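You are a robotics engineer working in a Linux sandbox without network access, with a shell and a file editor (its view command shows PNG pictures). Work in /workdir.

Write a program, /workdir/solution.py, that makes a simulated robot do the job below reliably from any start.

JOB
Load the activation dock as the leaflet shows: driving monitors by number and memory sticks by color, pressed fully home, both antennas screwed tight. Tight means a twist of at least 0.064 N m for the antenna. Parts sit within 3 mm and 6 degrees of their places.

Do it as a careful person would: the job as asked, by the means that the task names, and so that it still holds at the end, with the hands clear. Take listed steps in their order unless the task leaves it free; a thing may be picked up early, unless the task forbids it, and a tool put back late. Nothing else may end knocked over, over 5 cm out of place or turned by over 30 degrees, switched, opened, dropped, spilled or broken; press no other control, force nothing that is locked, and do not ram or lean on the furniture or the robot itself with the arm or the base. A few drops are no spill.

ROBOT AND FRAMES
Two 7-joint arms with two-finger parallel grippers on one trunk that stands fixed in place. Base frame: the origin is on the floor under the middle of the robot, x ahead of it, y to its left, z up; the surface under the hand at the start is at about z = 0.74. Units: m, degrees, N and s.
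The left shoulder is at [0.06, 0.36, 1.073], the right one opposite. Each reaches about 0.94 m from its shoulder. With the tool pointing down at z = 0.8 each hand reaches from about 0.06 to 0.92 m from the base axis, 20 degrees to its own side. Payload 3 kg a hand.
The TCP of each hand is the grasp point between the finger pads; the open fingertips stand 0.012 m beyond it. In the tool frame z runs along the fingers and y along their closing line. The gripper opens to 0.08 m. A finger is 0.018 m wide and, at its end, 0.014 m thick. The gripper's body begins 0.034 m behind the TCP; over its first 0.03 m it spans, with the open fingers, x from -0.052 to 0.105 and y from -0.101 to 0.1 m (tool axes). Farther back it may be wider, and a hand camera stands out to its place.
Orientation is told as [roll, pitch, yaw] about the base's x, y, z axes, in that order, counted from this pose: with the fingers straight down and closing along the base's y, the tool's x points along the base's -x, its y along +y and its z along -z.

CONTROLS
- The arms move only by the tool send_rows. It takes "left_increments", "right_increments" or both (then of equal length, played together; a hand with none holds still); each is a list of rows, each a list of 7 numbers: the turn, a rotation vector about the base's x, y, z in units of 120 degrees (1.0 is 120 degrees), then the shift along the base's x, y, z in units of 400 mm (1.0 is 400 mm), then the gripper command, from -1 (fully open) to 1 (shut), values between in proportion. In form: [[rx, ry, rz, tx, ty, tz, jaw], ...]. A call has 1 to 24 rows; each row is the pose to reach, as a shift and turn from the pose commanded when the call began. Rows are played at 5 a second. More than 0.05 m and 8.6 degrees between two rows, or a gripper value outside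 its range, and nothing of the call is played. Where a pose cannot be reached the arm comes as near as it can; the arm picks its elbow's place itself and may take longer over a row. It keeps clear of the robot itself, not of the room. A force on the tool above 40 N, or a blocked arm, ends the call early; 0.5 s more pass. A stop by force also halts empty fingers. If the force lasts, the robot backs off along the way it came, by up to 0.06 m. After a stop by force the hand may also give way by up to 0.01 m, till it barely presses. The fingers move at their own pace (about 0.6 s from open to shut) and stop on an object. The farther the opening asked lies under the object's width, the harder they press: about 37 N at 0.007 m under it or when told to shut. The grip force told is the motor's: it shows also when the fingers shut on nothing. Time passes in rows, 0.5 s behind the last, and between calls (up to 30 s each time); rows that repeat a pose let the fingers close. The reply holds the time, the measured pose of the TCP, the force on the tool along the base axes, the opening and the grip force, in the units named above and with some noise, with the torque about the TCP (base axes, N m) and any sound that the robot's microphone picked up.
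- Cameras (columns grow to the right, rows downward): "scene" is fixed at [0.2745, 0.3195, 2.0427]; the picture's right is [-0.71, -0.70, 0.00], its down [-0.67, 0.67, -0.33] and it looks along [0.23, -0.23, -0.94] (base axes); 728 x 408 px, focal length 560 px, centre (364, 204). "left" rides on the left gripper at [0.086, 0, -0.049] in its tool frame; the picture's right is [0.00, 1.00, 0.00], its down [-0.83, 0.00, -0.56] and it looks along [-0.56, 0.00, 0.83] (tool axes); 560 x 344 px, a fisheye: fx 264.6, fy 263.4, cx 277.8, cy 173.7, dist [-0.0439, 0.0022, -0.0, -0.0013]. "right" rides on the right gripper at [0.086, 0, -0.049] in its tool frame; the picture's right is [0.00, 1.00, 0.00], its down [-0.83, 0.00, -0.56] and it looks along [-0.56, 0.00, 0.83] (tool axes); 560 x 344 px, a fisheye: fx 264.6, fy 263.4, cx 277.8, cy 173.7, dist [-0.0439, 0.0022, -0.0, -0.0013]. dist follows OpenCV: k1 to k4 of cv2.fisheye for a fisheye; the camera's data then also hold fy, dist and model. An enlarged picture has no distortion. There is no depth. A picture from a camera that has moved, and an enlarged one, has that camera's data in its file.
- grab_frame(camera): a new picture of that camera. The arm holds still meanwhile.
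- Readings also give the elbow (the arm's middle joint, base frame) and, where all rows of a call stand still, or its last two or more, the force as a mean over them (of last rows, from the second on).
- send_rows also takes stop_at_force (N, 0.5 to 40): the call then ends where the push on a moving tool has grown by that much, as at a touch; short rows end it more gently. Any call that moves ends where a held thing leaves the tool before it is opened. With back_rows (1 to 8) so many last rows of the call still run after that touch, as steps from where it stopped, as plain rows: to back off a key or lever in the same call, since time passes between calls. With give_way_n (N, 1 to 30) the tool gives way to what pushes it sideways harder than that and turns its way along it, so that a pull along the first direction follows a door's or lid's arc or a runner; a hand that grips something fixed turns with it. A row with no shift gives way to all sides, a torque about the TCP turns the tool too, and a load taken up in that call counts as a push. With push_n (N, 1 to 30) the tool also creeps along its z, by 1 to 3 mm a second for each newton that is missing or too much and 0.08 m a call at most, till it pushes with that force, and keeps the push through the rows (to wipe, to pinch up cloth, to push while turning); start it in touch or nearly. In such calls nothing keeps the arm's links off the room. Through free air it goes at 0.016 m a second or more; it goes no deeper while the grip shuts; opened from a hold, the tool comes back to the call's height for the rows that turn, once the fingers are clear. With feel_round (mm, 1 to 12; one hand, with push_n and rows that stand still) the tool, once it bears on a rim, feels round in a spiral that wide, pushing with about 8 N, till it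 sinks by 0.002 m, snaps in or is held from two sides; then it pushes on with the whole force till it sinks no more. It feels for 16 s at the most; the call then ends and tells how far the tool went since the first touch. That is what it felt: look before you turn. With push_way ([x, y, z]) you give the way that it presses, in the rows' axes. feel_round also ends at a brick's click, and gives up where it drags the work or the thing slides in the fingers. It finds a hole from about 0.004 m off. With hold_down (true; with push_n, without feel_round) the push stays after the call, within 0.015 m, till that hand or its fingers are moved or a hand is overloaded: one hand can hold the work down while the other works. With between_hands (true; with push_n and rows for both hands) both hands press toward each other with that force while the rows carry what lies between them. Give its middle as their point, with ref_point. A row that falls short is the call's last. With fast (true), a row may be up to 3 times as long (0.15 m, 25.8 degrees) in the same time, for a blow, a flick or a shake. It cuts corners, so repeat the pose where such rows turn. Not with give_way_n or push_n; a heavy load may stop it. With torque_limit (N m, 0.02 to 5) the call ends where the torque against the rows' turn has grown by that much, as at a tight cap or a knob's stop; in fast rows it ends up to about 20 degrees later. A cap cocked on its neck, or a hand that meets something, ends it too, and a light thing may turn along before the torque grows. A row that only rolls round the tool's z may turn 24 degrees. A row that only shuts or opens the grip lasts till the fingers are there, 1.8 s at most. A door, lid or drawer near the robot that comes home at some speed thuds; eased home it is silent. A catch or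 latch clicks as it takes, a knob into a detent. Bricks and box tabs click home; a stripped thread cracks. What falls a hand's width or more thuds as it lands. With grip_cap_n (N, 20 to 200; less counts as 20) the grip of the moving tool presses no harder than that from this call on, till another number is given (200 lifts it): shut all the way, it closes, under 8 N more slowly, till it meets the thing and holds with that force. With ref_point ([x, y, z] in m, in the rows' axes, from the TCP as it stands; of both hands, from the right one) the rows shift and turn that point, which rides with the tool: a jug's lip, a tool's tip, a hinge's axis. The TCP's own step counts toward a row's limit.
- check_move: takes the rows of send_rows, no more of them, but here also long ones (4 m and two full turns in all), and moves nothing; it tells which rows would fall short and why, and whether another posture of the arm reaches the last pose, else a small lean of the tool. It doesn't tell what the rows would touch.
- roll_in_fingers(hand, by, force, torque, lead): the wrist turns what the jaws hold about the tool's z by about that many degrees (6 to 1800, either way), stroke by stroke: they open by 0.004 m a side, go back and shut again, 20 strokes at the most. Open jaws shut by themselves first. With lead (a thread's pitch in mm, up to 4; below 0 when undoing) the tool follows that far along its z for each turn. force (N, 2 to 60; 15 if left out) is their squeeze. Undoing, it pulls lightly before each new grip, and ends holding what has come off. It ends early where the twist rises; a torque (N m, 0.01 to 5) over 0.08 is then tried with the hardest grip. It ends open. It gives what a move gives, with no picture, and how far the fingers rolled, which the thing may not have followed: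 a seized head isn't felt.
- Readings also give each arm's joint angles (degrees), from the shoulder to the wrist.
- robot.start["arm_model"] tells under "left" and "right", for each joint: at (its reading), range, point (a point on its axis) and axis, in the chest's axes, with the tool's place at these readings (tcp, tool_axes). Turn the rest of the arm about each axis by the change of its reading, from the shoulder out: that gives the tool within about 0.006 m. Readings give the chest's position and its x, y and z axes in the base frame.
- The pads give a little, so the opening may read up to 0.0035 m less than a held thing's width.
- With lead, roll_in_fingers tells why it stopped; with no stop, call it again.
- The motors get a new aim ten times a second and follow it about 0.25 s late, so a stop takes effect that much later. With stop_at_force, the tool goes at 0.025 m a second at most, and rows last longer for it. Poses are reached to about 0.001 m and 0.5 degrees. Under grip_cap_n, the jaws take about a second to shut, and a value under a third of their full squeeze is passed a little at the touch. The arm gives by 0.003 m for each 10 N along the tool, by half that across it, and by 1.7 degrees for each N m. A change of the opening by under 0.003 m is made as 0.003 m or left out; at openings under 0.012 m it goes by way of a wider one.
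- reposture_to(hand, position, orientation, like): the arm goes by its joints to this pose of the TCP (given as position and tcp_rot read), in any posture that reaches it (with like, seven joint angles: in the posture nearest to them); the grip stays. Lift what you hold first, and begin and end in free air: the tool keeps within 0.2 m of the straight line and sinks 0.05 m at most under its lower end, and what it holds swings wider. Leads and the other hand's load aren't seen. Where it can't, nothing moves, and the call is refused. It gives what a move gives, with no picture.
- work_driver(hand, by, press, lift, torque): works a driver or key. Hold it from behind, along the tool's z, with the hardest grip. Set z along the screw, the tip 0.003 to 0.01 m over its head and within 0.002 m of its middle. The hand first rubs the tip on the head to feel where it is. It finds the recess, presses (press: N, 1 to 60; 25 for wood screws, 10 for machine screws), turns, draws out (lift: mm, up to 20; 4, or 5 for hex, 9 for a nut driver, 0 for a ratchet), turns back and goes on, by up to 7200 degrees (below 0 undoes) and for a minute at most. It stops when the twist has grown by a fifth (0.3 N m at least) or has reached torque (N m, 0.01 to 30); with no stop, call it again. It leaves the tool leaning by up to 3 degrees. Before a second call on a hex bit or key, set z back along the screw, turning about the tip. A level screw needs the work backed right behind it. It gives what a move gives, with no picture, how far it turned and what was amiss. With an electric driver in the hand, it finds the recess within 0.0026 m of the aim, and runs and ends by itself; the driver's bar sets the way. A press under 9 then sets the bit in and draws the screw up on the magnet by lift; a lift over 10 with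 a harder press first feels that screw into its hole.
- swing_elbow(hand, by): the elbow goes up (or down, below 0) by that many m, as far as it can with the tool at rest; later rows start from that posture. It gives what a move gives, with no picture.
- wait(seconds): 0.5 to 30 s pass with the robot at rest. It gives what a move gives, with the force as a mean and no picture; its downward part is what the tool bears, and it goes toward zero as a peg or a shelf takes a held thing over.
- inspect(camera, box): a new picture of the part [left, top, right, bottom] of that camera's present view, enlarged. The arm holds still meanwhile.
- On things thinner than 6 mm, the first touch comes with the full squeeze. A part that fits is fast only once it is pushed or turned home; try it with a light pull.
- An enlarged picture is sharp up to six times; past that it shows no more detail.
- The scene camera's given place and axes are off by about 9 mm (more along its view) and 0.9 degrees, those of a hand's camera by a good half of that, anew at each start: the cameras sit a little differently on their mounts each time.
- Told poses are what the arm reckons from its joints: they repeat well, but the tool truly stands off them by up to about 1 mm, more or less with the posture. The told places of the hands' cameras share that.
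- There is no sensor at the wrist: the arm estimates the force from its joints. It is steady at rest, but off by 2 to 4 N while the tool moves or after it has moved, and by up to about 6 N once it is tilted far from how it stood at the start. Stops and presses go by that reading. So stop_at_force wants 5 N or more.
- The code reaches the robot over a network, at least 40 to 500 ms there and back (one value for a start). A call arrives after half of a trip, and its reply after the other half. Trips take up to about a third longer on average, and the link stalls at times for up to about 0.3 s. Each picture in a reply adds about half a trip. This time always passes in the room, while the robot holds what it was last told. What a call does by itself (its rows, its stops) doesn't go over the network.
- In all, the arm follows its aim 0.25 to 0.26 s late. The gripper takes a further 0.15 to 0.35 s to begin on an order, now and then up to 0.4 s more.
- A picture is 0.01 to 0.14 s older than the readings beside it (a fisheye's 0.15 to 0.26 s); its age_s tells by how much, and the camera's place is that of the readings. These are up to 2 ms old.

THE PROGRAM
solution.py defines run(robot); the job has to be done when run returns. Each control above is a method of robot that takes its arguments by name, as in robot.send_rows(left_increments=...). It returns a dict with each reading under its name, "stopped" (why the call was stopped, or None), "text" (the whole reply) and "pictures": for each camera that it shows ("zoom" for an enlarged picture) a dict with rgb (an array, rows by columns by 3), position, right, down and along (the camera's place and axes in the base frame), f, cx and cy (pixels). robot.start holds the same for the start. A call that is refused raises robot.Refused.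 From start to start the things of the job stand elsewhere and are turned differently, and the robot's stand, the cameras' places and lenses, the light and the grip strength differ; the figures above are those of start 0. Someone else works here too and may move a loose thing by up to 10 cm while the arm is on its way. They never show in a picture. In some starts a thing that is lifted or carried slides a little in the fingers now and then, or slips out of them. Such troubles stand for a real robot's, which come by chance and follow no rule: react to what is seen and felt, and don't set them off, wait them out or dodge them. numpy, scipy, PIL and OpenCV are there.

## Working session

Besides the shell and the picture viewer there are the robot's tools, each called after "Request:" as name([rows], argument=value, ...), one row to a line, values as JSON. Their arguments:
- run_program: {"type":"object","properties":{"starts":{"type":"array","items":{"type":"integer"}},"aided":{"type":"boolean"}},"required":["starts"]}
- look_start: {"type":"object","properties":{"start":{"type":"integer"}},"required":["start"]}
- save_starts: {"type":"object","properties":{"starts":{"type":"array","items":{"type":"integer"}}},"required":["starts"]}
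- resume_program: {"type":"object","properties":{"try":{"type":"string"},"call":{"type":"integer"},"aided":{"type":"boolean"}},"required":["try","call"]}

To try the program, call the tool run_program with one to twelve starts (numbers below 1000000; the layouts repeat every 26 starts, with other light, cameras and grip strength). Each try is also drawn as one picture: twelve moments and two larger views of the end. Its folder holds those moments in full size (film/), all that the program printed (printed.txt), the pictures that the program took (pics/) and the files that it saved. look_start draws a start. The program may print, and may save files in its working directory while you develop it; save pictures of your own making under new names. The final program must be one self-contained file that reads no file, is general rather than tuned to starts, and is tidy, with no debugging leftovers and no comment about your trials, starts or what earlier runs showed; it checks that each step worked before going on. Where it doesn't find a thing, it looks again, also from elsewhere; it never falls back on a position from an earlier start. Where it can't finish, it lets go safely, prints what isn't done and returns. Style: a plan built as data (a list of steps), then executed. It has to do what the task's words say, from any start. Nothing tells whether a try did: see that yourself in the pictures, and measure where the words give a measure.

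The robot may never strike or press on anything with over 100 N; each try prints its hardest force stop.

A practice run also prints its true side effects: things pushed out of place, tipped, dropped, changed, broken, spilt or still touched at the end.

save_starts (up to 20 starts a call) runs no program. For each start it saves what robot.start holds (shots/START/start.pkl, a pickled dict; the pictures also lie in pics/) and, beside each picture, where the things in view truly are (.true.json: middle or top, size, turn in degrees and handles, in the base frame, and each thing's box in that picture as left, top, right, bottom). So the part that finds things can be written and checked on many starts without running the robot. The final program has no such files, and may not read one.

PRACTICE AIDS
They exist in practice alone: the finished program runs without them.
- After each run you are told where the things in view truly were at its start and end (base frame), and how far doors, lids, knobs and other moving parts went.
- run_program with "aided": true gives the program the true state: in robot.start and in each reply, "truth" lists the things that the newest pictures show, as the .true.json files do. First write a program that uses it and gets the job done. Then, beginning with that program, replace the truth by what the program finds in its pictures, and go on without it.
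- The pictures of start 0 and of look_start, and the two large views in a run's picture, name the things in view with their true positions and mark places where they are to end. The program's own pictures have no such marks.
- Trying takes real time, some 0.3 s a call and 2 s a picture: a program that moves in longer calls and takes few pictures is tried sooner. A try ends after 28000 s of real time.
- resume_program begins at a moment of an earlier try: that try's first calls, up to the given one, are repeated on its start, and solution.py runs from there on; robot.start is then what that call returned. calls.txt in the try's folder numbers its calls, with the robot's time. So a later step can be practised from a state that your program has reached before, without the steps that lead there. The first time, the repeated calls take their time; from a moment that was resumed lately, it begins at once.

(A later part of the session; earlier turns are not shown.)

```bash
cd /workdir && cat src/c_vision2.py
```

```text
# ---------------------------------------------------------------- finding things

def blend(views, points, colour, bodies):
    """How well an (m, n, 3) array of points matches the colour, averaged over the views."""
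    total, count = 0.0, 0.2 * len(views)
    for view in views:
        seen = telling(view, points, colour, bodies)
        total, count = total + seen * likeness(view.colours(points), colour), count + seen
    return np.float32(1.2 * total / count)


def spot_leaflet(views, dock):
    """The leaflet's pose, by the bright edge along its foot and the ends of its blank hem."""
    grid = plane_grid(dock @ pose((0, 0.21, -DOCK_HEIGHT)), 0.45, 0.13, 3 * MM)
    solid = [(dock, DOCK_SHAPE)]
    image = blend(views, grid, "white", solid)
    edge = ramp(cv2.filter2D(image, -1, np.float32([[1], [0], [0], [0], [-1]])), 0.03, 0.15)
    score, leaflet = match_pattern(edge, grid, drawn([(rectangle(0, 0, 210, 5), 1.0)], 0, 521),
                                   (0.235, 0.018), range(-24, 25))
    if score < 0.5:
        return None
    hem = plane_grid(leaflet @ pose(rotation=turn(X, LEAFLET_LEAN)) @ pose(0.018 * Y), 0.33, 0.009, 3 * MM)
    brightness = blend(views, hem, "white", solid).mean(axis=0)
    rise = np.convolve(brightness, (1, 1, 1, 0, -1, -1, -1), "same")
    rough = leaflet @ pose((np.argmax((rise[:-140] - rise[140:])[3:-3]) - 37) * 3 * MM * X)
    return fit(views, silhouette(LEAFLET_SHAPE, 5 * MM), rough, ON_A_LEVEL, (16, 10, 6, 4), solid)[0]


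def spot_holder(views, dock, sign):
    """The pose of the wooden holder to the left (sign 1) or right of the dock."""
    grid = plane_grid(dock @ pose((-0.26 * sign, 0, HOLDER_HEIGHT - DOCK_HEIGHT)), 0.25, 0.30, 4 * MM)
    solid = [(dock, DOCK_SHAPE)]
    score, holder = match_pattern(blend(views, grid, "wood", solid), grid,
                                  drawn([(rectangle(0, 0, 53, 90), 1.0)], 0), (0.07, 0.107),
                                  range(-90, 90, 3))
    if score < 0.5:
        return None
    return fit(views, silhouette(HOLDER_SHAPE, 4 * MM), shifted(holder, -HOLDER_HEIGHT / 2 * Z),
               ON_A_LEVEL, (8, 5, 3), solid)[0]


def inside(points, bodies, margin=0.0):
    """Which points lie in one of the bodies, or within the margin of it."""
    mask = np.zeros(points.shape[:-1], bool)
    for frame, pieces in bodies:
        local = apply(inverse(frame), points)
        for piece in pieces:
            near = np.linalg.norm(local - piece.middle, axis=-1) < piece.size + 2 * margin
            mask[near] |= piece.distance(local[near]) < margin
    return mask


def likely_places(views, dock, piece, bodies, count):
    """Where over the table all views show a lump that could be the piece, likeliest first."""
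    grid = np.array([plane_grid(dock @ pose((0.04, 0, level * MM - DOCK_HEIGHT)), 0.39, 0.26, 5 * MM)
                     for level in (6, 16, 28, 40, 52, 64)])
    thinnest = np.ptp(piece.extremes, axis=0)[:2].min()
    too_wide = np.ones((6, 6) if thinnest < 15 * MM and piece.colour == "black" else (13, 13))
    smoothing = (3, 3) if thinnest > 20 * MM else (1, 1)
    levels = (cv2.blur(blend(views, level, piece.colour, bodies), smoothing) for level in grid)
    share = np.array([cv2.morphologyEx(level, cv2.MORPH_TOPHAT, too_wide) for level in levels])
    share *= ~inside(grid, bodies, 3 * MM)
    for _ in range(count):
        best = np.unravel_index(share.argmax(), share.shape)
        if share[best] < 0.15:
            return
        yield grid[best]
        share[np.linalg.norm((grid - grid[best])[..., :2], axis=-1) < 0.035] = 0


def centre_of(views, rough, colour, bodies):
    """The middle of the coloured lump next to a rough place."""
    steps = np.arange(-10, 11) * 3 * MM
    points = rough + np.stack(np.meshgrid(steps, steps, steps), axis=-1).reshape(21, -1, 3)
    share = blend(views, points, colour, bodies)
    share *= (points[..., 2] > TABLE) & ~inside(points, bodies)
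    weights = np.maximum(share - 0.7 * share.max(), 0) + 1e-9
    return np.average(points.reshape(-1, 3), axis=0, weights=weights.ravel())


class Patch:
    """The piece of a view round a point, for scoring filled silhouettes."""

    HALF, SPACING = 30, 1.6 * MM

    def __init__(self, view, centre, pieces, bodies):
        self.camera = pose(view.eye, facing(centre - view.eye))
        self.focal = np.linalg.norm(centre - view.eye) / self.SPACING
        self.pieces = pieces
        half = self.HALF * self.SPACING
        grid = plane_grid(pose(centre, self.camera[:3, :3]), half, half, self.SPACING)[::-1]
        nearer = grid + 0.02 * unit(view.eye - grid)
        gains = [np.zeros(grid.shape[:2])] * (len(pieces) + 1)
        for index, piece in enumerate(pieces):
            if piece.colour:
                match = np.float32(likeness(view.colours(grid), piece.colour))
                if piece.colour != "black":
                    match = cv2.morphologyEx(match, cv2.MORPH_CLOSE, np.ones((5, 5)))
                gains[index + 1] = telling(view, nearer, piece.colour, bodies) * (match - 0.4)
        self.gains = np.array(gains)
        self.worth = np.mean(self.gains[1, 15:-15, 15:-15] != 0) ** 3 / self.focal

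    def scores(self, frames, floor):
        """For each pose, how far the pixels of its silhouette above the floor bear it out."""
        pixels = []
        for piece in self.pieces:
            corners = np.einsum("nij,kj->nki", frames[:, :3, :3], piece.extremes) + frames[:, None, :3, 3]
            corners[..., 2] = np.maximum(corners[..., 2], floor)
            local = apply(inverse(self.camera), corners)
            pixels.append(np.int32(16 * (local[..., :2] / local[..., 2:] * self.focal + self.HALF)))
        eye_heights = ((self.camera[:3, 3] - frames[:, :3, 3]) * frames[:, :3, 2]).sum(axis=1)
        spans = np.array([(p.extremes[:, 2].min(), p.extremes[:, 2].max()) for p in self.pieces])
        result = np.zeros(len(frames))
        for number, height in enumerate(eye_heights):
            labels = np.zeros(self.gains.shape[1:], np.uint8)
            for index in np.argsort(-np.abs(spans - height).sum(axis=1)):
                cv2.fillConvexPoly(labels, cv2.convexHull(pixels[index][number]), int(index) + 1, shift=4)
            result[number] = np.take_along_axis(self.gains, labels[None], 0).sum()
        return result


def attitudes(round_part):
    """Rotations that cover every way a part may lie; its half turn is left open."""
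    for lean in (0, 30, 60, 90, 120, 150, 180):
        for azimuth in range(0, 360 if 0 < lean < 180 else 180, 20):
            for spin in range(0, 180 if 0 < lean < 180 and not round_part else 1, 30):
                yield turn(Z, azimuth) @ turn(X, lean) @ turn(Z, spin)


def squared(frame, round_part, within):
    """The frame with its steepest axis set plumb (a round part's axis: plumb or level), if near."""
    axis = frame[:3, 2] if round_part else frame[:3, np.abs(frame[2, :3]).argmax()]
    aim = unit(axis * (1, 1, 0)) if round_part and abs(axis[2]) < 0.7 else Z * np.sign(axis[2])
    off = angle_between(axis, aim)
    return turned(frame, np.cross(axis, aim), off) if off < within else frame


def refine(views, start, part, bodies):
    """A part's pose fitted to close views, resting squarely if the edges allow; and the agreement."""
    reaches = (5, 4, 3, 2, 1.2, 0.8)
    free, agreement = fit(views, silhouette(part.shape), start, ANY_WAY, reaches, bodies)
    square = fit(views, silhouette(part.shape), squared(free, part.round, 20), PLUMB, reaches, bodies)
    slight = gap(square[0], free)[1] < 12
    return square if square[1] > agreement - (0.2 if slight else 0.06) else (free, agreement)


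def search(views, rough, part, landmark, bodies):
    """The pose of a part whose landmark is near a rough place, and the share of edges that agree."""
    shape, round_part = part.shape, part.round
    centre = centre_of(views, rough, landmark.colour, bodies)
    column = np.array([(*centre[:2], z) for z in np.arange(TABLE, centre[2], MM)] + [(*centre[:2], TABLE)])
    floor = max([TABLE, *column[inside(column, bodies), 2]])
    patches = sorted((Patch(view, centre, shape, bodies) for view in views), key=lambda p: -p.worth)[:5]

    def scores(frames):
        return sum(patch.scores(np.array(frames), floor) for patch in patches)

    frames = [pose(centre - rotation @ landmark.middle, rotation) for rotation in attitudes(round_part)]
    ranked = [frames[index] for index in np.argsort(-scores(frames))]
    seeds = [next(frame for frame in ranked if frame[2, 2] > 0.99)]
    for frame in ranked:
        if len(seeds) < 5 and all(angle_between(frame[:3, 2], seed[:3, 2]) > 45 for seed in seeds):
            seeds.append(frame)
    found = []
    for frame in seeds:
        for size in (4, 4, 4, 2, 2):
            steps = np.diag([MM] * 3 + [0.04] * 3) * size
            tries = [frame] + [nudged(frame, step) for step in (*steps, *-steps)]
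            frame = tries[scores(tries).argmax()]
        square = squared(frame, round_part, 25)
        square = shifted(square, min(0, floor - apply(square, part.corners)[:, 2].min()) * Z)
        for start, stiffness in ((frame, ANY_WAY), (square, PLUMB)):
            fitted, agreement = fit(views, silhouette(shape), start, stiffness, (4, 3, 2, 1.5), bodies)
            found.append((scores([fitted])[0], agreement, fitted))
    best = max(1, *(area for area, _, _ in found))
    _, agreement, frame = max(found, key=lambda entry: entry[0] / best + entry[1])
    return frame, agreement


# The centre lines of the printed digits, in mm on a monitor's top face.
DIGITS = {
    1: [(-4, 4.2), (0.3, 6.8), (0.3, -6.5), (-4, -6.5), (4.3, -6.5)],
    2: [(-4, 3.6), (-2.8, 6), (-0.2, 6.8), (2.6, 5.8), (3.5, 3.2), (2, 0.5), (-2.5, -3.3),
        (-4, -6.4), (4, -6.4)],
    3: [(-4, 4.2), (-2.5, 6.3), (0, 6.8), (2.6, 5.8), (3.3, 3.4), (2, 0.9), (-0.8, 0.2),
        (2.4, -0.5), (3.8, -3.2), (2.7, -5.9), (0, -6.7), (-2.8, -6), (-4.2, -3.8)],
    4: [(4.8, -3.4), (-4.6, -3.4), (1.6, 6.6), (2.4, 6.6), (2.4, -6.6)],
    5: [(3.8, 6.6), (-3.2, 6.6), (-3.7, 0.3), (-1.5, 1.6), (0.7, 1.8), (3.2, 0.4), (3.9, -2.5),
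        (2.8, -5.6), (0, -6.7), (-2.6, -6), (-4, -4)],
    6: [(3.4, 4.8), (2.2, 6.4), (0, 6.8), (-2.6, 5.3), (-3.8, 1), (-3.6, -3.2), (-2.3, -5.9),
        (0.2, -6.7), (2.8, -5.6), (3.8, -2.6), (2.9, 0.4), (0.5, 1.4), (-1.8, 0.7), (-3.6, -1.5)],
}


def read_number(views, frame):
    """The number on an upright monitor (None if unclear), and its pose with the number upright."""
    readings = []
    for view, half_turn in itertools.product(views, (0, 180)):
        candidate = frame @ pose(rotation=turn(Z, half_turn))
        rgb = view.colours(plane_grid(candidate @ pose(0.02 * Z), 0.0105, 0.0115, 0.25 * MM))
        ink = np.float32(np.linalg.norm(rgb - np.median(rgb, axis=(0, 1)), axis=-1))
        for number, line in DIGITS.items():
            template = np.zeros((73, 61), np.float32)
            cv2.polylines(template, [np.int32(np.round(np.array(line) * (4, -4) + (30, 36)))], False, 1, 10)
            score = cv2.matchTemplate(ink, cv2.GaussianBlur(template, (0, 0), 1), cv2.TM_CCOEFF_NORMED)
            readings.append((score.max(), number, candidate))
    score, number, candidate = max(readings, key=lambda reading: reading[0])
    return (number if score > 0.72 else None), candidate


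def plug_clarity(view, frame, part, bodies):
    """How clearly the outline of a stick's metal plug shows, whatever lies behind it."""
    body, plug = part.shape
    eye = apply(inverse(frame), view.eye)
    points, normals = plug.outline(eye, 0.8 * MM)
    clear = np.isinf(body.crossing(eye, points, 1.5 * MM))
    points, normals = apply(frame, points[clear]), normals[clear] @ frame[:3, :3].T
    seen = view.shows(points) & ~hidden(view.eye, points, [*own_hand(view), *bodies])
    if seen.sum() < 10:
        return 0.0
    strip = points[seen, None] + np.arange(-5, 6)[None, :, None] * 0.4 * MM * normals[seen, None]
    profile = np.log(view.colours(strip) + 0.05)
    return np.percentile(np.linalg.norm(profile[:, 3:] - profile[:, :-3], axis=2).max(axis=1), 30)


def plug_end(views, frame, part, bodies):
    """A stick's pose with its plug at the right end; the coloured body alone does not tell."""
    flipped = turned(frame, frame[:3, 0], 180, apply(frame, part.shape[0].middle))
    low, high = sorted((frame, flipped), key=lambda candidate: -candidate[2, 2])
    if low[2, 2] > 0.9:
        return low
    clarity = [sum(plug_clarity(view, end, part, bodies) for view in views) for end in (low, high)]
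    return high if clarity[1] > clarity[0] else low


def is_still_there(views, part, bodies):
    """Whether wide views bear out the pose that a part was last known to have."""
    if part.pose is None:
        return False
    frame, agreement = fit(views, silhouette(part.shape[:1]), part.pose, ON_A_LEVEL, (3, 2, 1.5), bodies)
    return agreement > 0.33 and gap(frame, part.pose)[0] < 3 * MM


def shows_colour(views, frame, part, bodies):
    """Whether the top of a part's body has the part's own colour."""
    points = apply(frame, surface_of(part.shape[:1], 4 * MM))
    top = points[points[:, 2] > points[:, 2].max() - 2 * MM]
    return blend(views, top[None], part.shape[0].colour, bodies).mean() > 0.45


def share_in_leaflet(frame, part, bodies):
    """How much of a part a pose would put inside the leaflet, whose print can pass for a part."""
    leaflet = [body for body in bodies if body[1] is LEAFLET_SHAPE]
    return inside(apply(frame, surface_of(part.shape, 4 * MM)), leaflet).mean()


def is_buried(frame, part, bodies):
    """Whether a pose would put the part inside the table or another thing."""
    middle = apply(frame, [part.shape[0].middle])
    return (middle[0, 2] < TABLE or inside(middle, bodies, -MM)[0]
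            or share_in_leaflet(frame, part, bodies) > 0.3)


def slid_pose(view, part, expected, ways, bodies):
    """The pose of a held part, which may have slid from the expected one along one of the ways."""
    model = silhouette(part.shape)

    def support(way, distance):
        _, normals, offsets, weights = measure_edges(view, model, shifted(expected, distance * way),
                                                     2.5 * MM, bodies)
        say = np.abs(normals @ way) + 0.02
        agree = weights * ramp(np.abs(offsets), 2 * MM, 0.5 * MM)
        return say @ agree / (say.sum() + 1) + 0.2 * (distance == 0)

    slides = itertools.product(ways, np.arange(0, 36, 1.5) * MM)
    way, distance = max(slides, key=lambda slide: support(*slide))
    return fit([view], model, shifted(expected, distance * way), springs([1, 1, 1, FIXED, FIXED, FIXED]),
               (2.5, 1.5, 1, 0.7), bodies)[0]
```

Request:
run_program(starts=[162,163,164,165,166,167,168,169,170,171,172,173], aided=true)

```text
start 162: the program ran to its end; ended at 1282 s after 586 calls; force stops 0; side effects: none; picture: runs/035_start162/film.png
truly, at the start (base frame, m): driving monitor middle [0.471, -0.105, 0.752], turned -76.0 degrees; driving monitor middle [0.797, 0.201, 0.752], turned -143.0 degrees; driving monitor middle [0.677, -0.126, 0.76], turned 0.0 degrees; driving monitor middle [0.501, 0.097, 0.752], turned 164.0 degrees; driving monitor middle [0.606, 0.275, 0.768], turned -96.0 degrees; driving monitor middle [0.607, -0.213, 0.768], turned -95.0 degrees; memory stick middle [0.567, -0.265, 0.773], turned -95.0 degrees; memory stick middle [0.577, 0.334, 0.773], turned -96.0 degrees; antenna middle [0.637, -0.27, 0.778], turned -95.0 degrees;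 antenna middle [0.647, 0.326, 0.778], turned -96.0 degrees; plug-in holder middle [0.609, 0.297, 0.75], turned -96.0 degrees; display sign middle [0.51, -0.445, 0.76], turned -96.0 degrees; plug-in holder middle [0.605, -0.235, 0.75], turned -95.0 degrees; umbrella canopy middle [0.66, -0.43, 0.768], turned -90.0 degrees; foot ring middle [0.47, -0.585, 0.745], turned -90.0 degrees; leaflet middle [0.907, -0.063, 0.873], turned -87.0 degrees
truly, at the end (base frame, m): driving monitor middle [0.666, 0.115, 0.782], turned -90.0 degrees; driving monitor middle [0.666, 0.045, 0.782], turned -90.0 degrees; driving monitor middle [0.666, -0.025, 0.782], turned -90.0 degrees; driving monitor middle [0.6, 0.115, 0.782], turned -90.0 degrees; driving monitor middle [0.6, 0.045, 0.782], turned -90.0 degrees; driving monitor middle [0.6, -0.025, 0.782], turned -90.0 degrees; memory stick middle [0.6, 0.173, 0.787], turned -90.0 degrees; memory stick middle [0.6, -0.083, 0.787], turned -90.0 degrees; antenna middle [0.676, -0.083, 0.807], turned -84.0 degrees; antenna middle [0.676, 0.173, 0.807], turned -108.0 degrees; display sign middle [0.51, -0.445, 0.76], turned -96.0 degrees; foot ring middle [0.47, -0.585, 0.745], turned -90.0 degrees; umbrella canopy middle [0.66, -0.43, 0.768], turned -90.0 degrees; display base middle [0.62, -0.645, 0.759], turned -90.0 degrees; plug-in holder middle [0.608, 0.297, 0.75], turned -96.0 degrees; plug-in holder middle [0.605, -0.235, 0.75], turned -95.0 degrees
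the monitor 4 has moved
the monitor 4 is not where it was
The dock is loaded.

start 163: the program ran to its end; ended at 1510 s after 616 calls; force stops 0; side effects: none; picture: runs/035_start163/film.png
truly, at the start (base frame, m): driving monitor middle [0.619, 0.007, 0.752], turned 45.0 degrees; driving monitor middle [0.899, 0.272, 0.752], turned 172.0 degrees; driving monitor middle [0.861, -0.113, 0.752], turned 14.0 degrees; driving monitor middle [0.554, 0.137, 0.752], turned -5.0 degrees; driving monitor middle [0.691, 0.27, 0.768], turned -94.0 degrees; driving monitor middle [0.693, -0.201, 0.768], turned -106.0 degrees; memory stick middle [0.644, -0.244, 0.773], turned -106.0 degrees; memory stick middle [0.66, 0.327, 0.773], turned -94.0 degrees; antenna middle [0.712, -0.263, 0.778], turned -106.0 degrees; antenna middle [0.73, 0.323, 0.778], turned -94.0 degrees; plug-in holder middle [0.687, -0.222, 0.75], turned -106.0 degrees; display sign middle [0.61, -0.445, 0.76], turned -96.0 degrees; plug-in holder middle [0.693, 0.292, 0.75], turned -94.0 degrees; umbrella canopy middle [0.76, -0.43, 0.768], turned -90.0 degrees; foot ring middle [0.57, -0.585, 0.745], turned -90.0 degrees
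truly, at the end (base frame, m): driving monitor middle [0.766, 0.115, 0.782], turned -90.0 degrees; driving monitor middle [0.766, 0.045, 0.782], turned -90.0 degrees; driving monitor middle [0.766, -0.025, 0.782], turned -90.0 degrees; driving monitor middle [0.7, 0.115, 0.782], turned -90.0 degrees; driving monitor middle [0.7, 0.045, 0.782], turned -90.0 degrees; driving monitor middle [0.7, -0.025, 0.782], turned -90.0 degrees; memory stick middle [0.7, 0.173, 0.787], turned -90.0 degrees; memory stick middle [0.7, -0.083, 0.787], turned -90.0 degrees; antenna middle [0.776, -0.083, 0.807], turned -95.0 degrees; antenna middle [0.776, 0.173, 0.807], turned -100.0 degrees; foot ring middle [0.57, -0.585, 0.745], turned -90.0 degrees; display sign middle [0.61, -0.445, 0.76], turned -96.0 degrees; display base middle [0.72, -0.645, 0.759], turned -90.0 degrees; umbrella canopy middle [0.76, -0.43, 0.768], turned -90.0 degrees; plug-in holder middle [0.693, 0.292, 0.75], turned -93.0 degrees
The dock is loaded.

start 164: the program ran to its end; ended at 1337 s after 600 calls; force stops 0; side effects: none; picture: runs/035_start164/film.png
truly, at the start (base frame, m): driving monitor middle [0.521, 0.04, 0.752], turned -142.0 degrees; driving monitor middle [0.774, 0.346, 0.752], turned 78.0 degrees; driving monitor middle [0.807, 0.043, 0.752], turned 25.0 degrees; driving monitor middle [0.526, 0.165, 0.752], turned -99.0 degrees; driving monitor middle [0.626, 0.306, 0.768], turned -85.0 degrees; driving monitor middle [0.68, -0.118, 0.768], turned -88.0 degrees; memory stick middle [0.647, -0.174, 0.773], turned -88.0 degrees; memory stick middle [0.587, 0.358, 0.773], turned -85.0 degrees; antenna middle [0.717, -0.172, 0.778], turned -88.0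 degrees; antenna middle [0.656, 0.363, 0.778], turned -85.0 degrees; umbrella canopy middle [0.71, -0.38, 0.768], turned -90.0 degrees; display sign middle [0.56, -0.395, 0.76], turned -96.0 degrees; plug-in holder middle [0.681, -0.14, 0.75], turned -88.0 degrees; plug-in holder middle [0.624, 0.328, 0.75], turned -85.0 degrees; foot ring middle [0.52, -0.535, 0.745], turned -90.0 degrees; display base middle [0.67, -0.595, 0.759], turned -90.0 degrees
truly, at the end (base frame, m): driving monitor middle [0.716, 0.165, 0.782], turned -90.0 degrees; driving monitor middle [0.716, 0.095, 0.782], turned -90.0 degrees; driving monitor middle [0.716, 0.025, 0.782], turned -90.0 degrees; driving monitor middle [0.65, 0.165, 0.782], turned -90.0 degrees; driving monitor middle [0.65, 0.095, 0.782], turned -90.0 degrees; driving monitor middle [0.65, 0.025, 0.782], turned -90.0 degrees; memory stick middle [0.65, 0.223, 0.787], turned -90.0 degrees; memory stick middle [0.65, -0.033, 0.787], turned -90.0 degrees; antenna middle [0.726, -0.033, 0.807], turned -69.0 degrees; antenna middle [0.726, 0.223, 0.807], turned -92.0 degrees; foot ring middle [0.52, -0.535, 0.745], turned -90.0 degrees; display sign middle [0.56, -0.395, 0.76], turned -96.0 degrees; plug-in holder middle [0.624, 0.328, 0.75], turned -85.0 degrees; display base middle [0.67, -0.595, 0.759], turned -90.0 degrees; umbrella canopy middle [0.71, -0.38, 0.768], turned -90.0 degrees; display car middle [0.54, -0.805, 0.755], turned -82.0 degrees
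The dock is loaded.

start 165: the program ran to its end; ended at 1520 s after 677 calls; force stops 0; side effects: none; picture: runs/035_start165/film.png
truly, at the start (base frame, m): driving monitor middle [0.549, 0.048, 0.752], turned -33.0 degrees; driving monitor middle [0.839, 0.299, 0.768], turned 82.0 degrees; driving monitor middle [0.724, -0.134, 0.768], turned -90.0 degrees; driving monitor middle [0.538, 0.152, 0.752], turned 22.0 degrees; driving monitor middle [0.774, 0.309, 0.768], turned -98.0 degrees; driving monitor middle [0.659, -0.133, 0.768], turned -91.0 degrees; memory stick middle [0.624, -0.188, 0.773], turned -91.0 degrees; memory stick middle [0.748, 0.368, 0.773], turned -98.0 degrees; antenna middle [0.694, -0.189, 0.778], turned -91.0 degrees; antenna middle [0.817, 0.358, 0.778], turned -98.0 degrees; plug-in holder middle [0.778, 0.331, 0.75], turned -98.0 degrees; display sign middle [0.61, -0.395, 0.76], turned -96.0 degrees; plug-in holder middle [0.659, -0.155, 0.75], turned -91.0 degrees; umbrella canopy middle [0.76, -0.38, 0.768], turned -90.0 degrees; foot ring middle [0.57, -0.535, 0.745], turned -90.0 degrees; leaflet middle [1.029, 0.09, 0.873], turned -93.0 degrees
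truly, at the end (base frame, m): driving monitor middle [0.766, 0.165, 0.782], turned -90.0 degrees; driving monitor middle [0.766, 0.095, 0.782], turned -90.0 degrees; driving monitor middle [0.766, 0.025, 0.782], turned -90.0 degrees; driving monitor middle [0.7, 0.165, 0.782], turned -90.0 degrees; driving monitor middle [0.7, 0.095, 0.782], turned -90.0 degrees; driving monitor middle [0.7, 0.025, 0.782], turned -90.0 degrees; memory stick middle [0.7, 0.223, 0.787], turned -90.0 degrees; memory stick middle [0.7, -0.033, 0.787], turned -90.0 degrees; antenna middle [0.776, -0.033, 0.807], turned -27.0 degrees; antenna middle [0.776, 0.223, 0.807], turned -100.0 degrees; foot ring middle [0.57, -0.535, 0.745], turned -90.0 degrees; display sign middle [0.61, -0.395, 0.76], turned -96.0 degrees; display base middle [0.72, -0.595, 0.759], turned -90.0 degrees; display car middle [0.59, -0.805, 0.755], turned -82.0 degrees; umbrella canopy middle [0.76, -0.38, 0.768], turned -90.0 degrees
The dock is loaded.

start 166: the program ran to its end; ended at 2011 s after 917 calls; force stops 0; side effects: none; picture: runs/035_start166/film.png
truly, at the start (base frame, m): driving monitor middle [0.556, -0.054, 0.752], turned 38.0 degrees; driving monitor middle [0.862, 0.224, 0.752], turned 112.0 degrees; driving monitor middle [0.836, -0.211, 0.752], turned -92.0 degrees; driving monitor middle [0.582, 0.269, 0.752], turned 74.0 degrees; driving monitor middle [0.71, 0.21, 0.768], turned -90.0 degrees; driving monitor middle [0.63, -0.248, 0.768], turned -85.0 degrees; memory stick middle [0.601, -0.306, 0.773], turned -85.0 degrees; memory stick middle [0.675, 0.265, 0.773], turned -90.0 degrees; antenna middle [0.67, -0.299, 0.778], turned -85.0 degrees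; antenna middle [0.745, 0.265, 0.778], turned -90.0 degrees; plug-in holder middle [0.71, 0.232, 0.75], turned -90.0 degrees; plug-in holder middle [0.632, -0.27, 0.75], turned -85.0 degrees; display sign middle [0.61, -0.495, 0.76], turned -96.0 degrees; umbrella canopy middle [0.76, -0.48, 0.768], turned -90.0 degrees; foot ring middle [0.57, -0.635, 0.745], turned -90.0 degrees
truly, at the end (base frame, m): driving monitor middle [0.766, 0.065, 0.782], turned -90.0 degrees; driving monitor middle [0.766, -0.005, 0.782], turned -90.0 degrees; driving monitor middle [0.766, -0.075, 0.782], turned -90.0 degrees; driving monitor middle [0.7, 0.065, 0.782], turned -90.0 degrees; driving monitor middle [0.7, -0.005, 0.782], turned -90.0 degrees; driving monitor middle [0.7, -0.075, 0.782], turned -90.0 degrees; memory stick middle [0.7, 0.123, 0.787], turned -90.0 degrees; memory stick middle [0.7, -0.133, 0.787], turned -90.0 degrees; antenna middle [0.776, -0.133, 0.807], turned -23.0 degrees; antenna middle [0.776, 0.123, 0.807], turned -97.0 degrees; display sign middle [0.61, -0.495, 0.76], turned -96.0 degrees; foot ring middle [0.57, -0.635, 0.745], turned -90.0 degrees; plug-in holder middle [0.633, -0.269, 0.75], turned -84.0 degrees; umbrella canopy middle [0.76, -0.48, 0.768], turned -90.0 degrees
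a part slipped out of the left hand
a part slipped out of the right hand
a part slipped out of the right hand
a part slipped out of the left hand
a part slipped out of the left hand
a part slipped out of the left hand
The dock is loaded.

start 167: the program ran to its end; ended at 1349 s after 561 calls; force stops 0; side effects: none; picture: runs/035_start167/film.png
truly, at the start (base frame, m): driving monitor middle [0.585, -0.005, 0.752], turned -75.0 degrees; driving monitor middle [0.707, 0.272, 0.768], turned 89.0 degrees; driving monitor middle [0.817, -0.167, 0.752], turned 87.0 degrees; driving monitor middle [0.5, 0.195, 0.752], turned 68.0 degrees; driving monitor middle [0.647, 0.213, 0.76], turned -172.0 degrees; driving monitor middle [0.602, -0.204, 0.768], turned -75.0 degrees; memory stick middle [0.582, -0.266, 0.773], turned -75.0 degrees; memory stick middle [0.608, 0.329, 0.773], turned -91.0 degrees; antenna middle [0.65, -0.248, 0.778], turned -75.0 degrees; antenna middle [0.678, 0.327, 0.778], turned -91.0 degrees; display sign middle [0.56, -0.445, 0.76], turned -96.0 degrees; plug-in holder middle [0.607, -0.225, 0.75], turned -75.0 degrees; umbrella canopy middle [0.71, -0.43, 0.768], turned -90.0 degrees; plug-in holder middle [0.642, 0.295, 0.75], turned -91.0 degrees; foot ring middle [0.52, -0.585, 0.745], turned -90.0 degrees; display base middle [0.67, -0.645, 0.759], turned -90.0 degrees
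truly, at the end (base frame, m): driving monitor middle [0.716, 0.115, 0.782], turned -90.0 degrees; driving monitor middle [0.716, 0.045, 0.782], turned -90.0 degrees; driving monitor middle [0.716, -0.025, 0.782], turned -90.0 degrees; driving monitor middle [0.65, 0.115, 0.782], turned -90.0 degrees; driving monitor middle [0.65, 0.045, 0.782], turned -90.0 degrees; driving monitor middle [0.65, -0.025, 0.782], turned -90.0 degrees; memory stick middle [0.65, 0.173, 0.787], turned -90.0 degrees; memory stick middle [0.65, -0.083, 0.787], turned -90.0 degrees; antenna middle [0.726, -0.083, 0.807], turned -51.0 degrees; antenna middle [0.726, 0.173, 0.807], turned -87.0 degrees; display sign middle [0.56, -0.445, 0.76], turned -96.0 degrees; foot ring middle [0.52, -0.585, 0.745], turned -90.0 degrees; umbrella canopy middle [0.71, -0.43, 0.768], turned -90.0 degrees; display base middle [0.67, -0.645, 0.759], turned -90.0 degrees; plug-in holder middle [0.642, 0.295, 0.75], turned -91.0 degrees; plug-in holder middle [0.607, -0.225, 0.75], turned -75.0 degrees
the monitor 3 has moved
The dock is loaded.

start 168: the program ran to its end; ended at 2619 s after 1252 calls; force stops 0; side effects: none; picture: runs/035_start168/film.png
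truly, at the start (base frame, m): driving monitor middle [0.606, 0.046, 0.752], turned -21.0 degrees; driving monitor middle [0.897, 0.367, 0.752], turned 154.0 degrees; driving monitor middle [0.821, -0.055, 0.768], turned -98.0 degrees; driving monitor middle [0.613, 0.251, 0.752], turned 46.0 degrees; driving monitor middle [0.697, 0.372, 0.768], turned -83.0 degrees; driving monitor middle [0.757, -0.046, 0.768], turned -98.0 degrees; memory stick middle [0.714, -0.095, 0.773], turned -98.0 degrees; memory stick middle [0.656, 0.422, 0.773], turned -83.0 degrees; antenna middle [0.784, -0.105, 0.778], turned -98.0 degrees; antenna middle [0.725, 0.431, 0.778], turned -83.0 degrees; plug-in holder middle [0.694, 0.394, 0.75], turned -83.0 degrees; plug-in holder middle [0.754, -0.068, 0.75], turned -98.0 degrees; display sign middle [0.66, -0.345, 0.76], turned -96.0 degrees; umbrella canopy middle [0.81, -0.33, 0.768], turned -90.0 degrees
truly, at the end (base frame, m): driving monitor middle [0.816, 0.215, 0.782], turned -90.0 degrees; driving monitor middle [0.816, 0.145, 0.782], turned -90.0 degrees; driving monitor middle [0.816, 0.075, 0.782], turned -90.0 degrees; driving monitor middle [0.75, 0.215, 0.782], turned -90.0 degrees; driving monitor middle [0.75, 0.145, 0.782], turned -90.0 degrees; driving monitor middle [0.75, 0.075, 0.782], turned -90.0 degrees; memory stick middle [0.75, 0.273, 0.787], turned -90.0 degrees; memory stick middle [0.75, 0.017, 0.787], turned 90.0 degrees; antenna middle [0.826, 0.017, 0.807], turned -138.0 degrees; antenna middle [0.826, 0.273, 0.807], turned -88.0 degrees; foot ring middle [0.62, -0.485, 0.745], turned -90.0 degrees; display sign middle [0.66, -0.345, 0.76], turned -96.0 degrees; plug-in holder middle [0.694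, 0.394, 0.75], turned -83.0 degrees; display car middle [0.64, -0.755, 0.755], turned -82.0 degrees; display base middle [0.77, -0.545, 0.759], turned -90.0 degrees
a part slipped out of the left hand
a part slipped out of the left hand
the monitor 4 is not where it was
a part slipped out of the left hand
The dock is loaded.

start 169: the program ran to its end; ended at 1372 s after 568 calls; force stops 0; side effects: none; picture: runs/035_start169/film.png
truly, at the start (base frame, m): driving monitor middle [0.491, -0.202, 0.752], turned -15.0 degrees; driving monitor middle [0.812, 0.23, 0.752], turned -44.0 degrees; driving monitor middle [0.749, -0.285, 0.768], turned -109.0 degrees; driving monitor middle [0.477, 0.102, 0.76], turned -8.0 degrees; driving monitor middle [0.6, 0.232, 0.768], turned -93.0 degrees; driving monitor middle [0.688, -0.264, 0.768], turned -109.0 degrees; memory stick middle [0.636, -0.304, 0.773], turned -109.0 degrees; memory stick middle [0.568, 0.289, 0.773], turned -93.0 degrees; antenna middle [0.702, -0.327, 0.778], turned -109.0 degrees; antenna middle [0.638, 0.285, 0.778], turned -93.0 degrees; display sign middle [0.51, -0.495, 0.76], turned -96.0 degrees; umbrella canopy middle [0.66, -0.48, 0.768], turned -90.0 degrees; plug-in holder middle [0.602, 0.254, 0.75], turned -93.0 degrees; plug-in holder middle [0.68, -0.284, 0.75], turned -109.0 degrees; foot ring middle [0.47, -0.635, 0.745], turned -90.0 degrees; display base middle [0.62, -0.695, 0.759], turned -90.0 degrees
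truly, at the end (base frame, m): driving monitor middle [0.666, 0.065, 0.782], turned -90.0 degrees; driving monitor middle [0.666, -0.005, 0.782], turned -90.0 degrees; driving monitor middle [0.666, -0.075, 0.782], turned -90.0 degrees; driving monitor middle [0.6, 0.065, 0.782], turned -90.0 degrees; driving monitor middle [0.6, -0.005, 0.782], turned -90.0 degrees; driving monitor middle [0.6, -0.075, 0.782], turned -90.0 degrees; memory stick middle [0.6, 0.123, 0.787], turned -90.0 degrees; memory stick middle [0.6, -0.133, 0.787], turned -90.0 degrees; antenna middle [0.676, -0.133, 0.807], turned -77.0 degrees; antenna middle [0.676, 0.123, 0.807], turned -92.0 degrees; display sign middle [0.51, -0.495, 0.76], turned -96.0 degrees; foot ring middle [0.47, -0.635, 0.745], turned -90.0 degrees; umbrella canopy middle [0.66, -0.48, 0.768], turned -90.0 degrees; display base middle [0.62, -0.695, 0.759], turned -90.0 degrees; plug-in holder middle [0.601, 0.254, 0.75], turned -93.0 degrees; plug-in holder middle [0.68, -0.284, 0.75], turned -109.0 degrees
the monitor 1 is not where it was
The dock is loaded.

start 170: the program ran to its end; ended at 1368 s after 590 calls; force stops 0; side effects: none; picture: runs/035_start170/film.png
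truly, at the start (base frame, m): driving monitor middle [0.567, -0.213, 0.752], turned 179.0 degrees; driving monitor middle [0.79, 0.1, 0.752], turned 150.0 degrees; driving monitor middle [0.807, -0.267, 0.752], turned -128.0 degrees; driving monitor middle [0.531, 0.068, 0.752], turned 146.0 degrees; driving monitor middle [0.66, 0.16, 0.768], turned -90.0 degrees; driving monitor middle [0.66, -0.27, 0.768], turned -90.0 degrees; memory stick middle [0.625, -0.325, 0.773], turned -90.0 degrees; memory stick middle [0.625, 0.215, 0.773], turned -90.0 degrees; antenna middle [0.695, -0.325, 0.778], turned -90.0 degrees; antenna middle [0.695, 0.215, 0.778], turned -90.0 degrees; display sign middle [0.56, -0.545, 0.76], turned -96.0 degrees; plug-in holder middle [0.66, -0.292, 0.75], turned -90.0 degrees; plug-in holder middle [0.66, 0.182, 0.75], turned -90.0 degrees
truly, at the end (base frame, m): driving monitor middle [0.716, 0.015, 0.782], turned -90.0 degrees; driving monitor middle [0.716, -0.055, 0.782], turned -90.0 degrees; driving monitor middle [0.716, -0.125, 0.782], turned -90.0 degrees; driving monitor middle [0.65, 0.015, 0.782], turned -90.0 degrees; driving monitor middle [0.65, -0.055, 0.782], turned -90.0 degrees; driving monitor middle [0.65, -0.125, 0.782], turned -90.0 degrees; memory stick middle [0.65, 0.073, 0.787], turned -90.0 degrees; memory stick middle [0.65, -0.183, 0.787], turned -90.0 degrees; antenna middle [0.726, -0.183, 0.807], turned -68.0 degrees; antenna middle [0.726, 0.073, 0.807], turned -97.0 degrees; display sign middle [0.56, -0.545, 0.76], turned -96.0 degrees; foot ring middle [0.52, -0.685, 0.745], turned -90.0 degrees; umbrella canopy middle [0.71, -0.53, 0.768], turned -90.0 degrees; plug-in holder middle [0.66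, -0.292, 0.75], turned -90.0 degrees; display base middle [0.67, -0.745, 0.759], turned -90.0 degrees
The dock is loaded.

start 171: the program ran to its end; ended at 1327 s after 548 calls; force stops 0; side effects: none; picture: runs/035_start171/film.png
truly, at the start (base frame, m): driving monitor middle [0.437, -0.078, 0.752], turned -167.0 degrees; driving monitor middle [0.796, 0.239, 0.752], turned 8.0 degrees; driving monitor middle [0.714, -0.184, 0.768], turned -97.0 degrees; driving monitor middle [0.439, 0.15, 0.752], turned 105.0 degrees; driving monitor middle [0.61, 0.26, 0.768], turned -90.0 degrees; driving monitor middle [0.649, -0.177, 0.768], turned -97.0 degrees; memory stick middle [0.608, -0.228, 0.773], turned -97.0 degrees; memory stick middle [0.575, 0.315, 0.773], turned -90.0 degrees; antenna middle [0.678, -0.235, 0.778], turned -97.0 degrees; antenna middle [0.645, 0.315, 0.778], turned -90.0 degrees; plug-in holder middle [0.647, -0.199, 0.75], turned -97.0 degrees; umbrella canopy middle [0.66, -0.43, 0.768], turned -90.0 degrees; display sign middle [0.51, -0.445, 0.76], turned -96.0 degrees; plug-in holder middle [0.61, 0.282, 0.75], turned -90.0 degrees; leaflet middle [0.921, -0.018, 0.873], turned -86.0 degrees; foot ring middle [0.47, -0.585, 0.745], turned -90.0 degrees
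truly, at the end (base frame, m): driving monitor middle [0.666, 0.115, 0.782], turned -90.0 degrees; driving monitor middle [0.666, 0.045, 0.782], turned -90.0 degrees; driving monitor middle [0.666, -0.025, 0.782], turned -90.0 degrees; driving monitor middle [0.6, 0.115, 0.782], turned -90.0 degrees; driving monitor middle [0.6, 0.045, 0.782], turned -90.0 degrees; driving monitor middle [0.6, -0.025, 0.782], turned -90.0 degrees; memory stick middle [0.6, 0.173, 0.787], turned -90.0 degrees; memory stick middle [0.6, -0.083, 0.787], turned -90.0 degrees; antenna middle [0.676, -0.083, 0.807], turned -81.0 degrees; antenna middle [0.676, 0.173, 0.807], turned -88.0 degrees; display sign middle [0.51, -0.445, 0.76], turned -96.0 degrees; foot ring middle [0.47, -0.585, 0.745], turned -90.0 degrees; umbrella canopy middle [0.66, -0.43, 0.768], turned -90.0 degrees; display base middle [0.62, -0.645, 0.759], turned -90.0 degrees; plug-in holder middle [0.61, 0.282, 0.75], turned -90.0 degrees; display house middle [0.58, -0.82, 0.763], turned -75.0 degrees
The dock is loaded.

start 172: the program ran to its end; ended at 1736 s after 761 calls; force stops 0; side effects: none; picture: runs/035_start172/film.png
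truly, at the start (base frame, m): driving monitor middle [0.546, -0.176, 0.752], turned 128.0 degrees; driving monitor middle [0.823, 0.177, 0.752], turned 1.0 degrees; driving monitor middle [0.838, -0.208, 0.752], turned 66.0 degrees; driving monitor middle [0.552, 0.077, 0.752], turned -104.0 degrees; driving monitor middle [0.632, 0.034, 0.76], turned -36.0 degrees; driving monitor middle [0.653, -0.256, 0.768], turned -91.0 degrees; memory stick middle [0.618, -0.31, 0.773], turned -91.0 degrees; memory stick middle [0.599, 0.282, 0.773], turned -94.0 degrees; antenna middle [0.688, -0.311, 0.778], turned -91.0 degrees; antenna middle [0.668, 0.277, 0.778], turned -94.0 degrees; plug-in holder middle [0.631, 0.246, 0.75], turned -94.0 degrees; plug-in holder middle [0.653, -0.278, 0.75], turned -91.0 degrees; display sign middle [0.61, -0.495, 0.76], turned -96.0 degrees
truly, at the end (base frame, m): driving monitor middle [0.766, 0.065, 0.782], turned -90.0 degrees; driving monitor middle [0.766, -0.005, 0.782], turned -90.0 degrees; driving monitor middle [0.766, -0.075, 0.782], turned -90.0 degrees; driving monitor middle [0.7, 0.065, 0.782], turned -90.0 degrees; driving monitor middle [0.7, -0.005, 0.782], turned -90.0 degrees; driving monitor middle [0.7, -0.075, 0.782], turned -90.0 degrees; memory stick middle [0.7, 0.123, 0.787], turned -90.0 degrees; memory stick middle [0.7, -0.133, 0.787], turned -90.0 degrees; antenna middle [0.776, -0.133, 0.807], turned -77.0 degrees; antenna middle [0.776, 0.123, 0.807], turned -104.0 degrees; display sign middle [0.61, -0.495, 0.76], turned -96.0 degrees; foot ring middle [0.57, -0.635, 0.745], turned -90.0 degrees; plug-in holder middle [0.653, -0.278, 0.75], turned -91.0 degrees; umbrella canopy middle [0.76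, -0.48, 0.768], turned -90.0 degrees; plug-in holder middle [0.631, 0.246, 0.75], turned -94.0 degrees; display base middle [0.72, -0.695, 0.759], turned -90.0 degrees
the monitor 3 is not where it was
a part slipped out of the right hand
a part slipped out of the left hand
The dock is loaded.

start 173: the program ran to its end; ended at 1356 s after 552 calls; force stops 0; side effects: none; picture: runs/035_start173/film.png
truly, at the start (base frame, m): driving monitor middle [0.552, -0.039, 0.752], turned -25.0 degrees; driving monitor middle [0.772, 0.271, 0.768], turned 95.0 degrees; driving monitor middle [0.74, -0.217, 0.752], turned 105.0 degrees; driving monitor middle [0.496, 0.27, 0.752], turned -102.0 degrees; driving monitor middle [0.708, 0.265, 0.768], turned -85.0 degrees; driving monitor middle [0.583, -0.187, 0.768], turned -94.0 degrees; memory stick middle [0.544, -0.239, 0.773], turned -94.0 degrees; memory stick middle [0.668, 0.316, 0.773], turned -85.0 degrees; antenna middle [0.614, -0.245, 0.778], turned -94.0 degrees; antenna middle [0.737, 0.323, 0.778], turned -85.0 degrees; plug-in holder middle [0.581, -0.209, 0.75], turned -94.0 degrees; display sign middle [0.56, -0.445, 0.76], turned -96.0 degrees; umbrella canopy middle [0.71, -0.43, 0.768], turned -90.0 degrees; plug-in holder middle [0.706, 0.286, 0.75], turned -85.0 degrees; foot ring middle [0.52, -0.585, 0.745], turned -90.0 degrees
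truly, at the end (base frame, m): driving monitor middle [0.716, 0.115, 0.782], turned -90.0 degrees; driving monitor middle [0.716, 0.045, 0.782], turned -90.0 degrees; driving monitor middle [0.716, -0.025, 0.782], turned -90.0 degrees; driving monitor middle [0.65, 0.115, 0.782], turned -90.0 degrees; driving monitor middle [0.65, 0.045, 0.782], turned -90.0 degrees; driving monitor middle [0.65, -0.025, 0.782], turned -90.0 degrees; memory stick middle [0.65, 0.173, 0.787], turned -90.0 degrees; memory stick middle [0.65, -0.083, 0.787], turned -90.0 degrees; antenna middle [0.726, -0.083, 0.807], turned -73.0 degrees; antenna middle [0.726, 0.173, 0.807], turned -88.0 degrees; display sign middle [0.56, -0.445, 0.76], turned -96.0 degrees; foot ring middle [0.52, -0.585, 0.745], turned -90.0 degrees; umbrella canopy middle [0.71, -0.43, 0.768], turned -90.0 degrees; display base middle [0.67, -0.645, 0.759], turned -90.0 degrees; plug-in holder middle [0.581, -0.209, 0.75], turned -95.0 degrees; plug-in holder middle [0.706, 0.286, 0.75], turned -85.0 degrees
the pink stick has moved
The dock is loaded.
```

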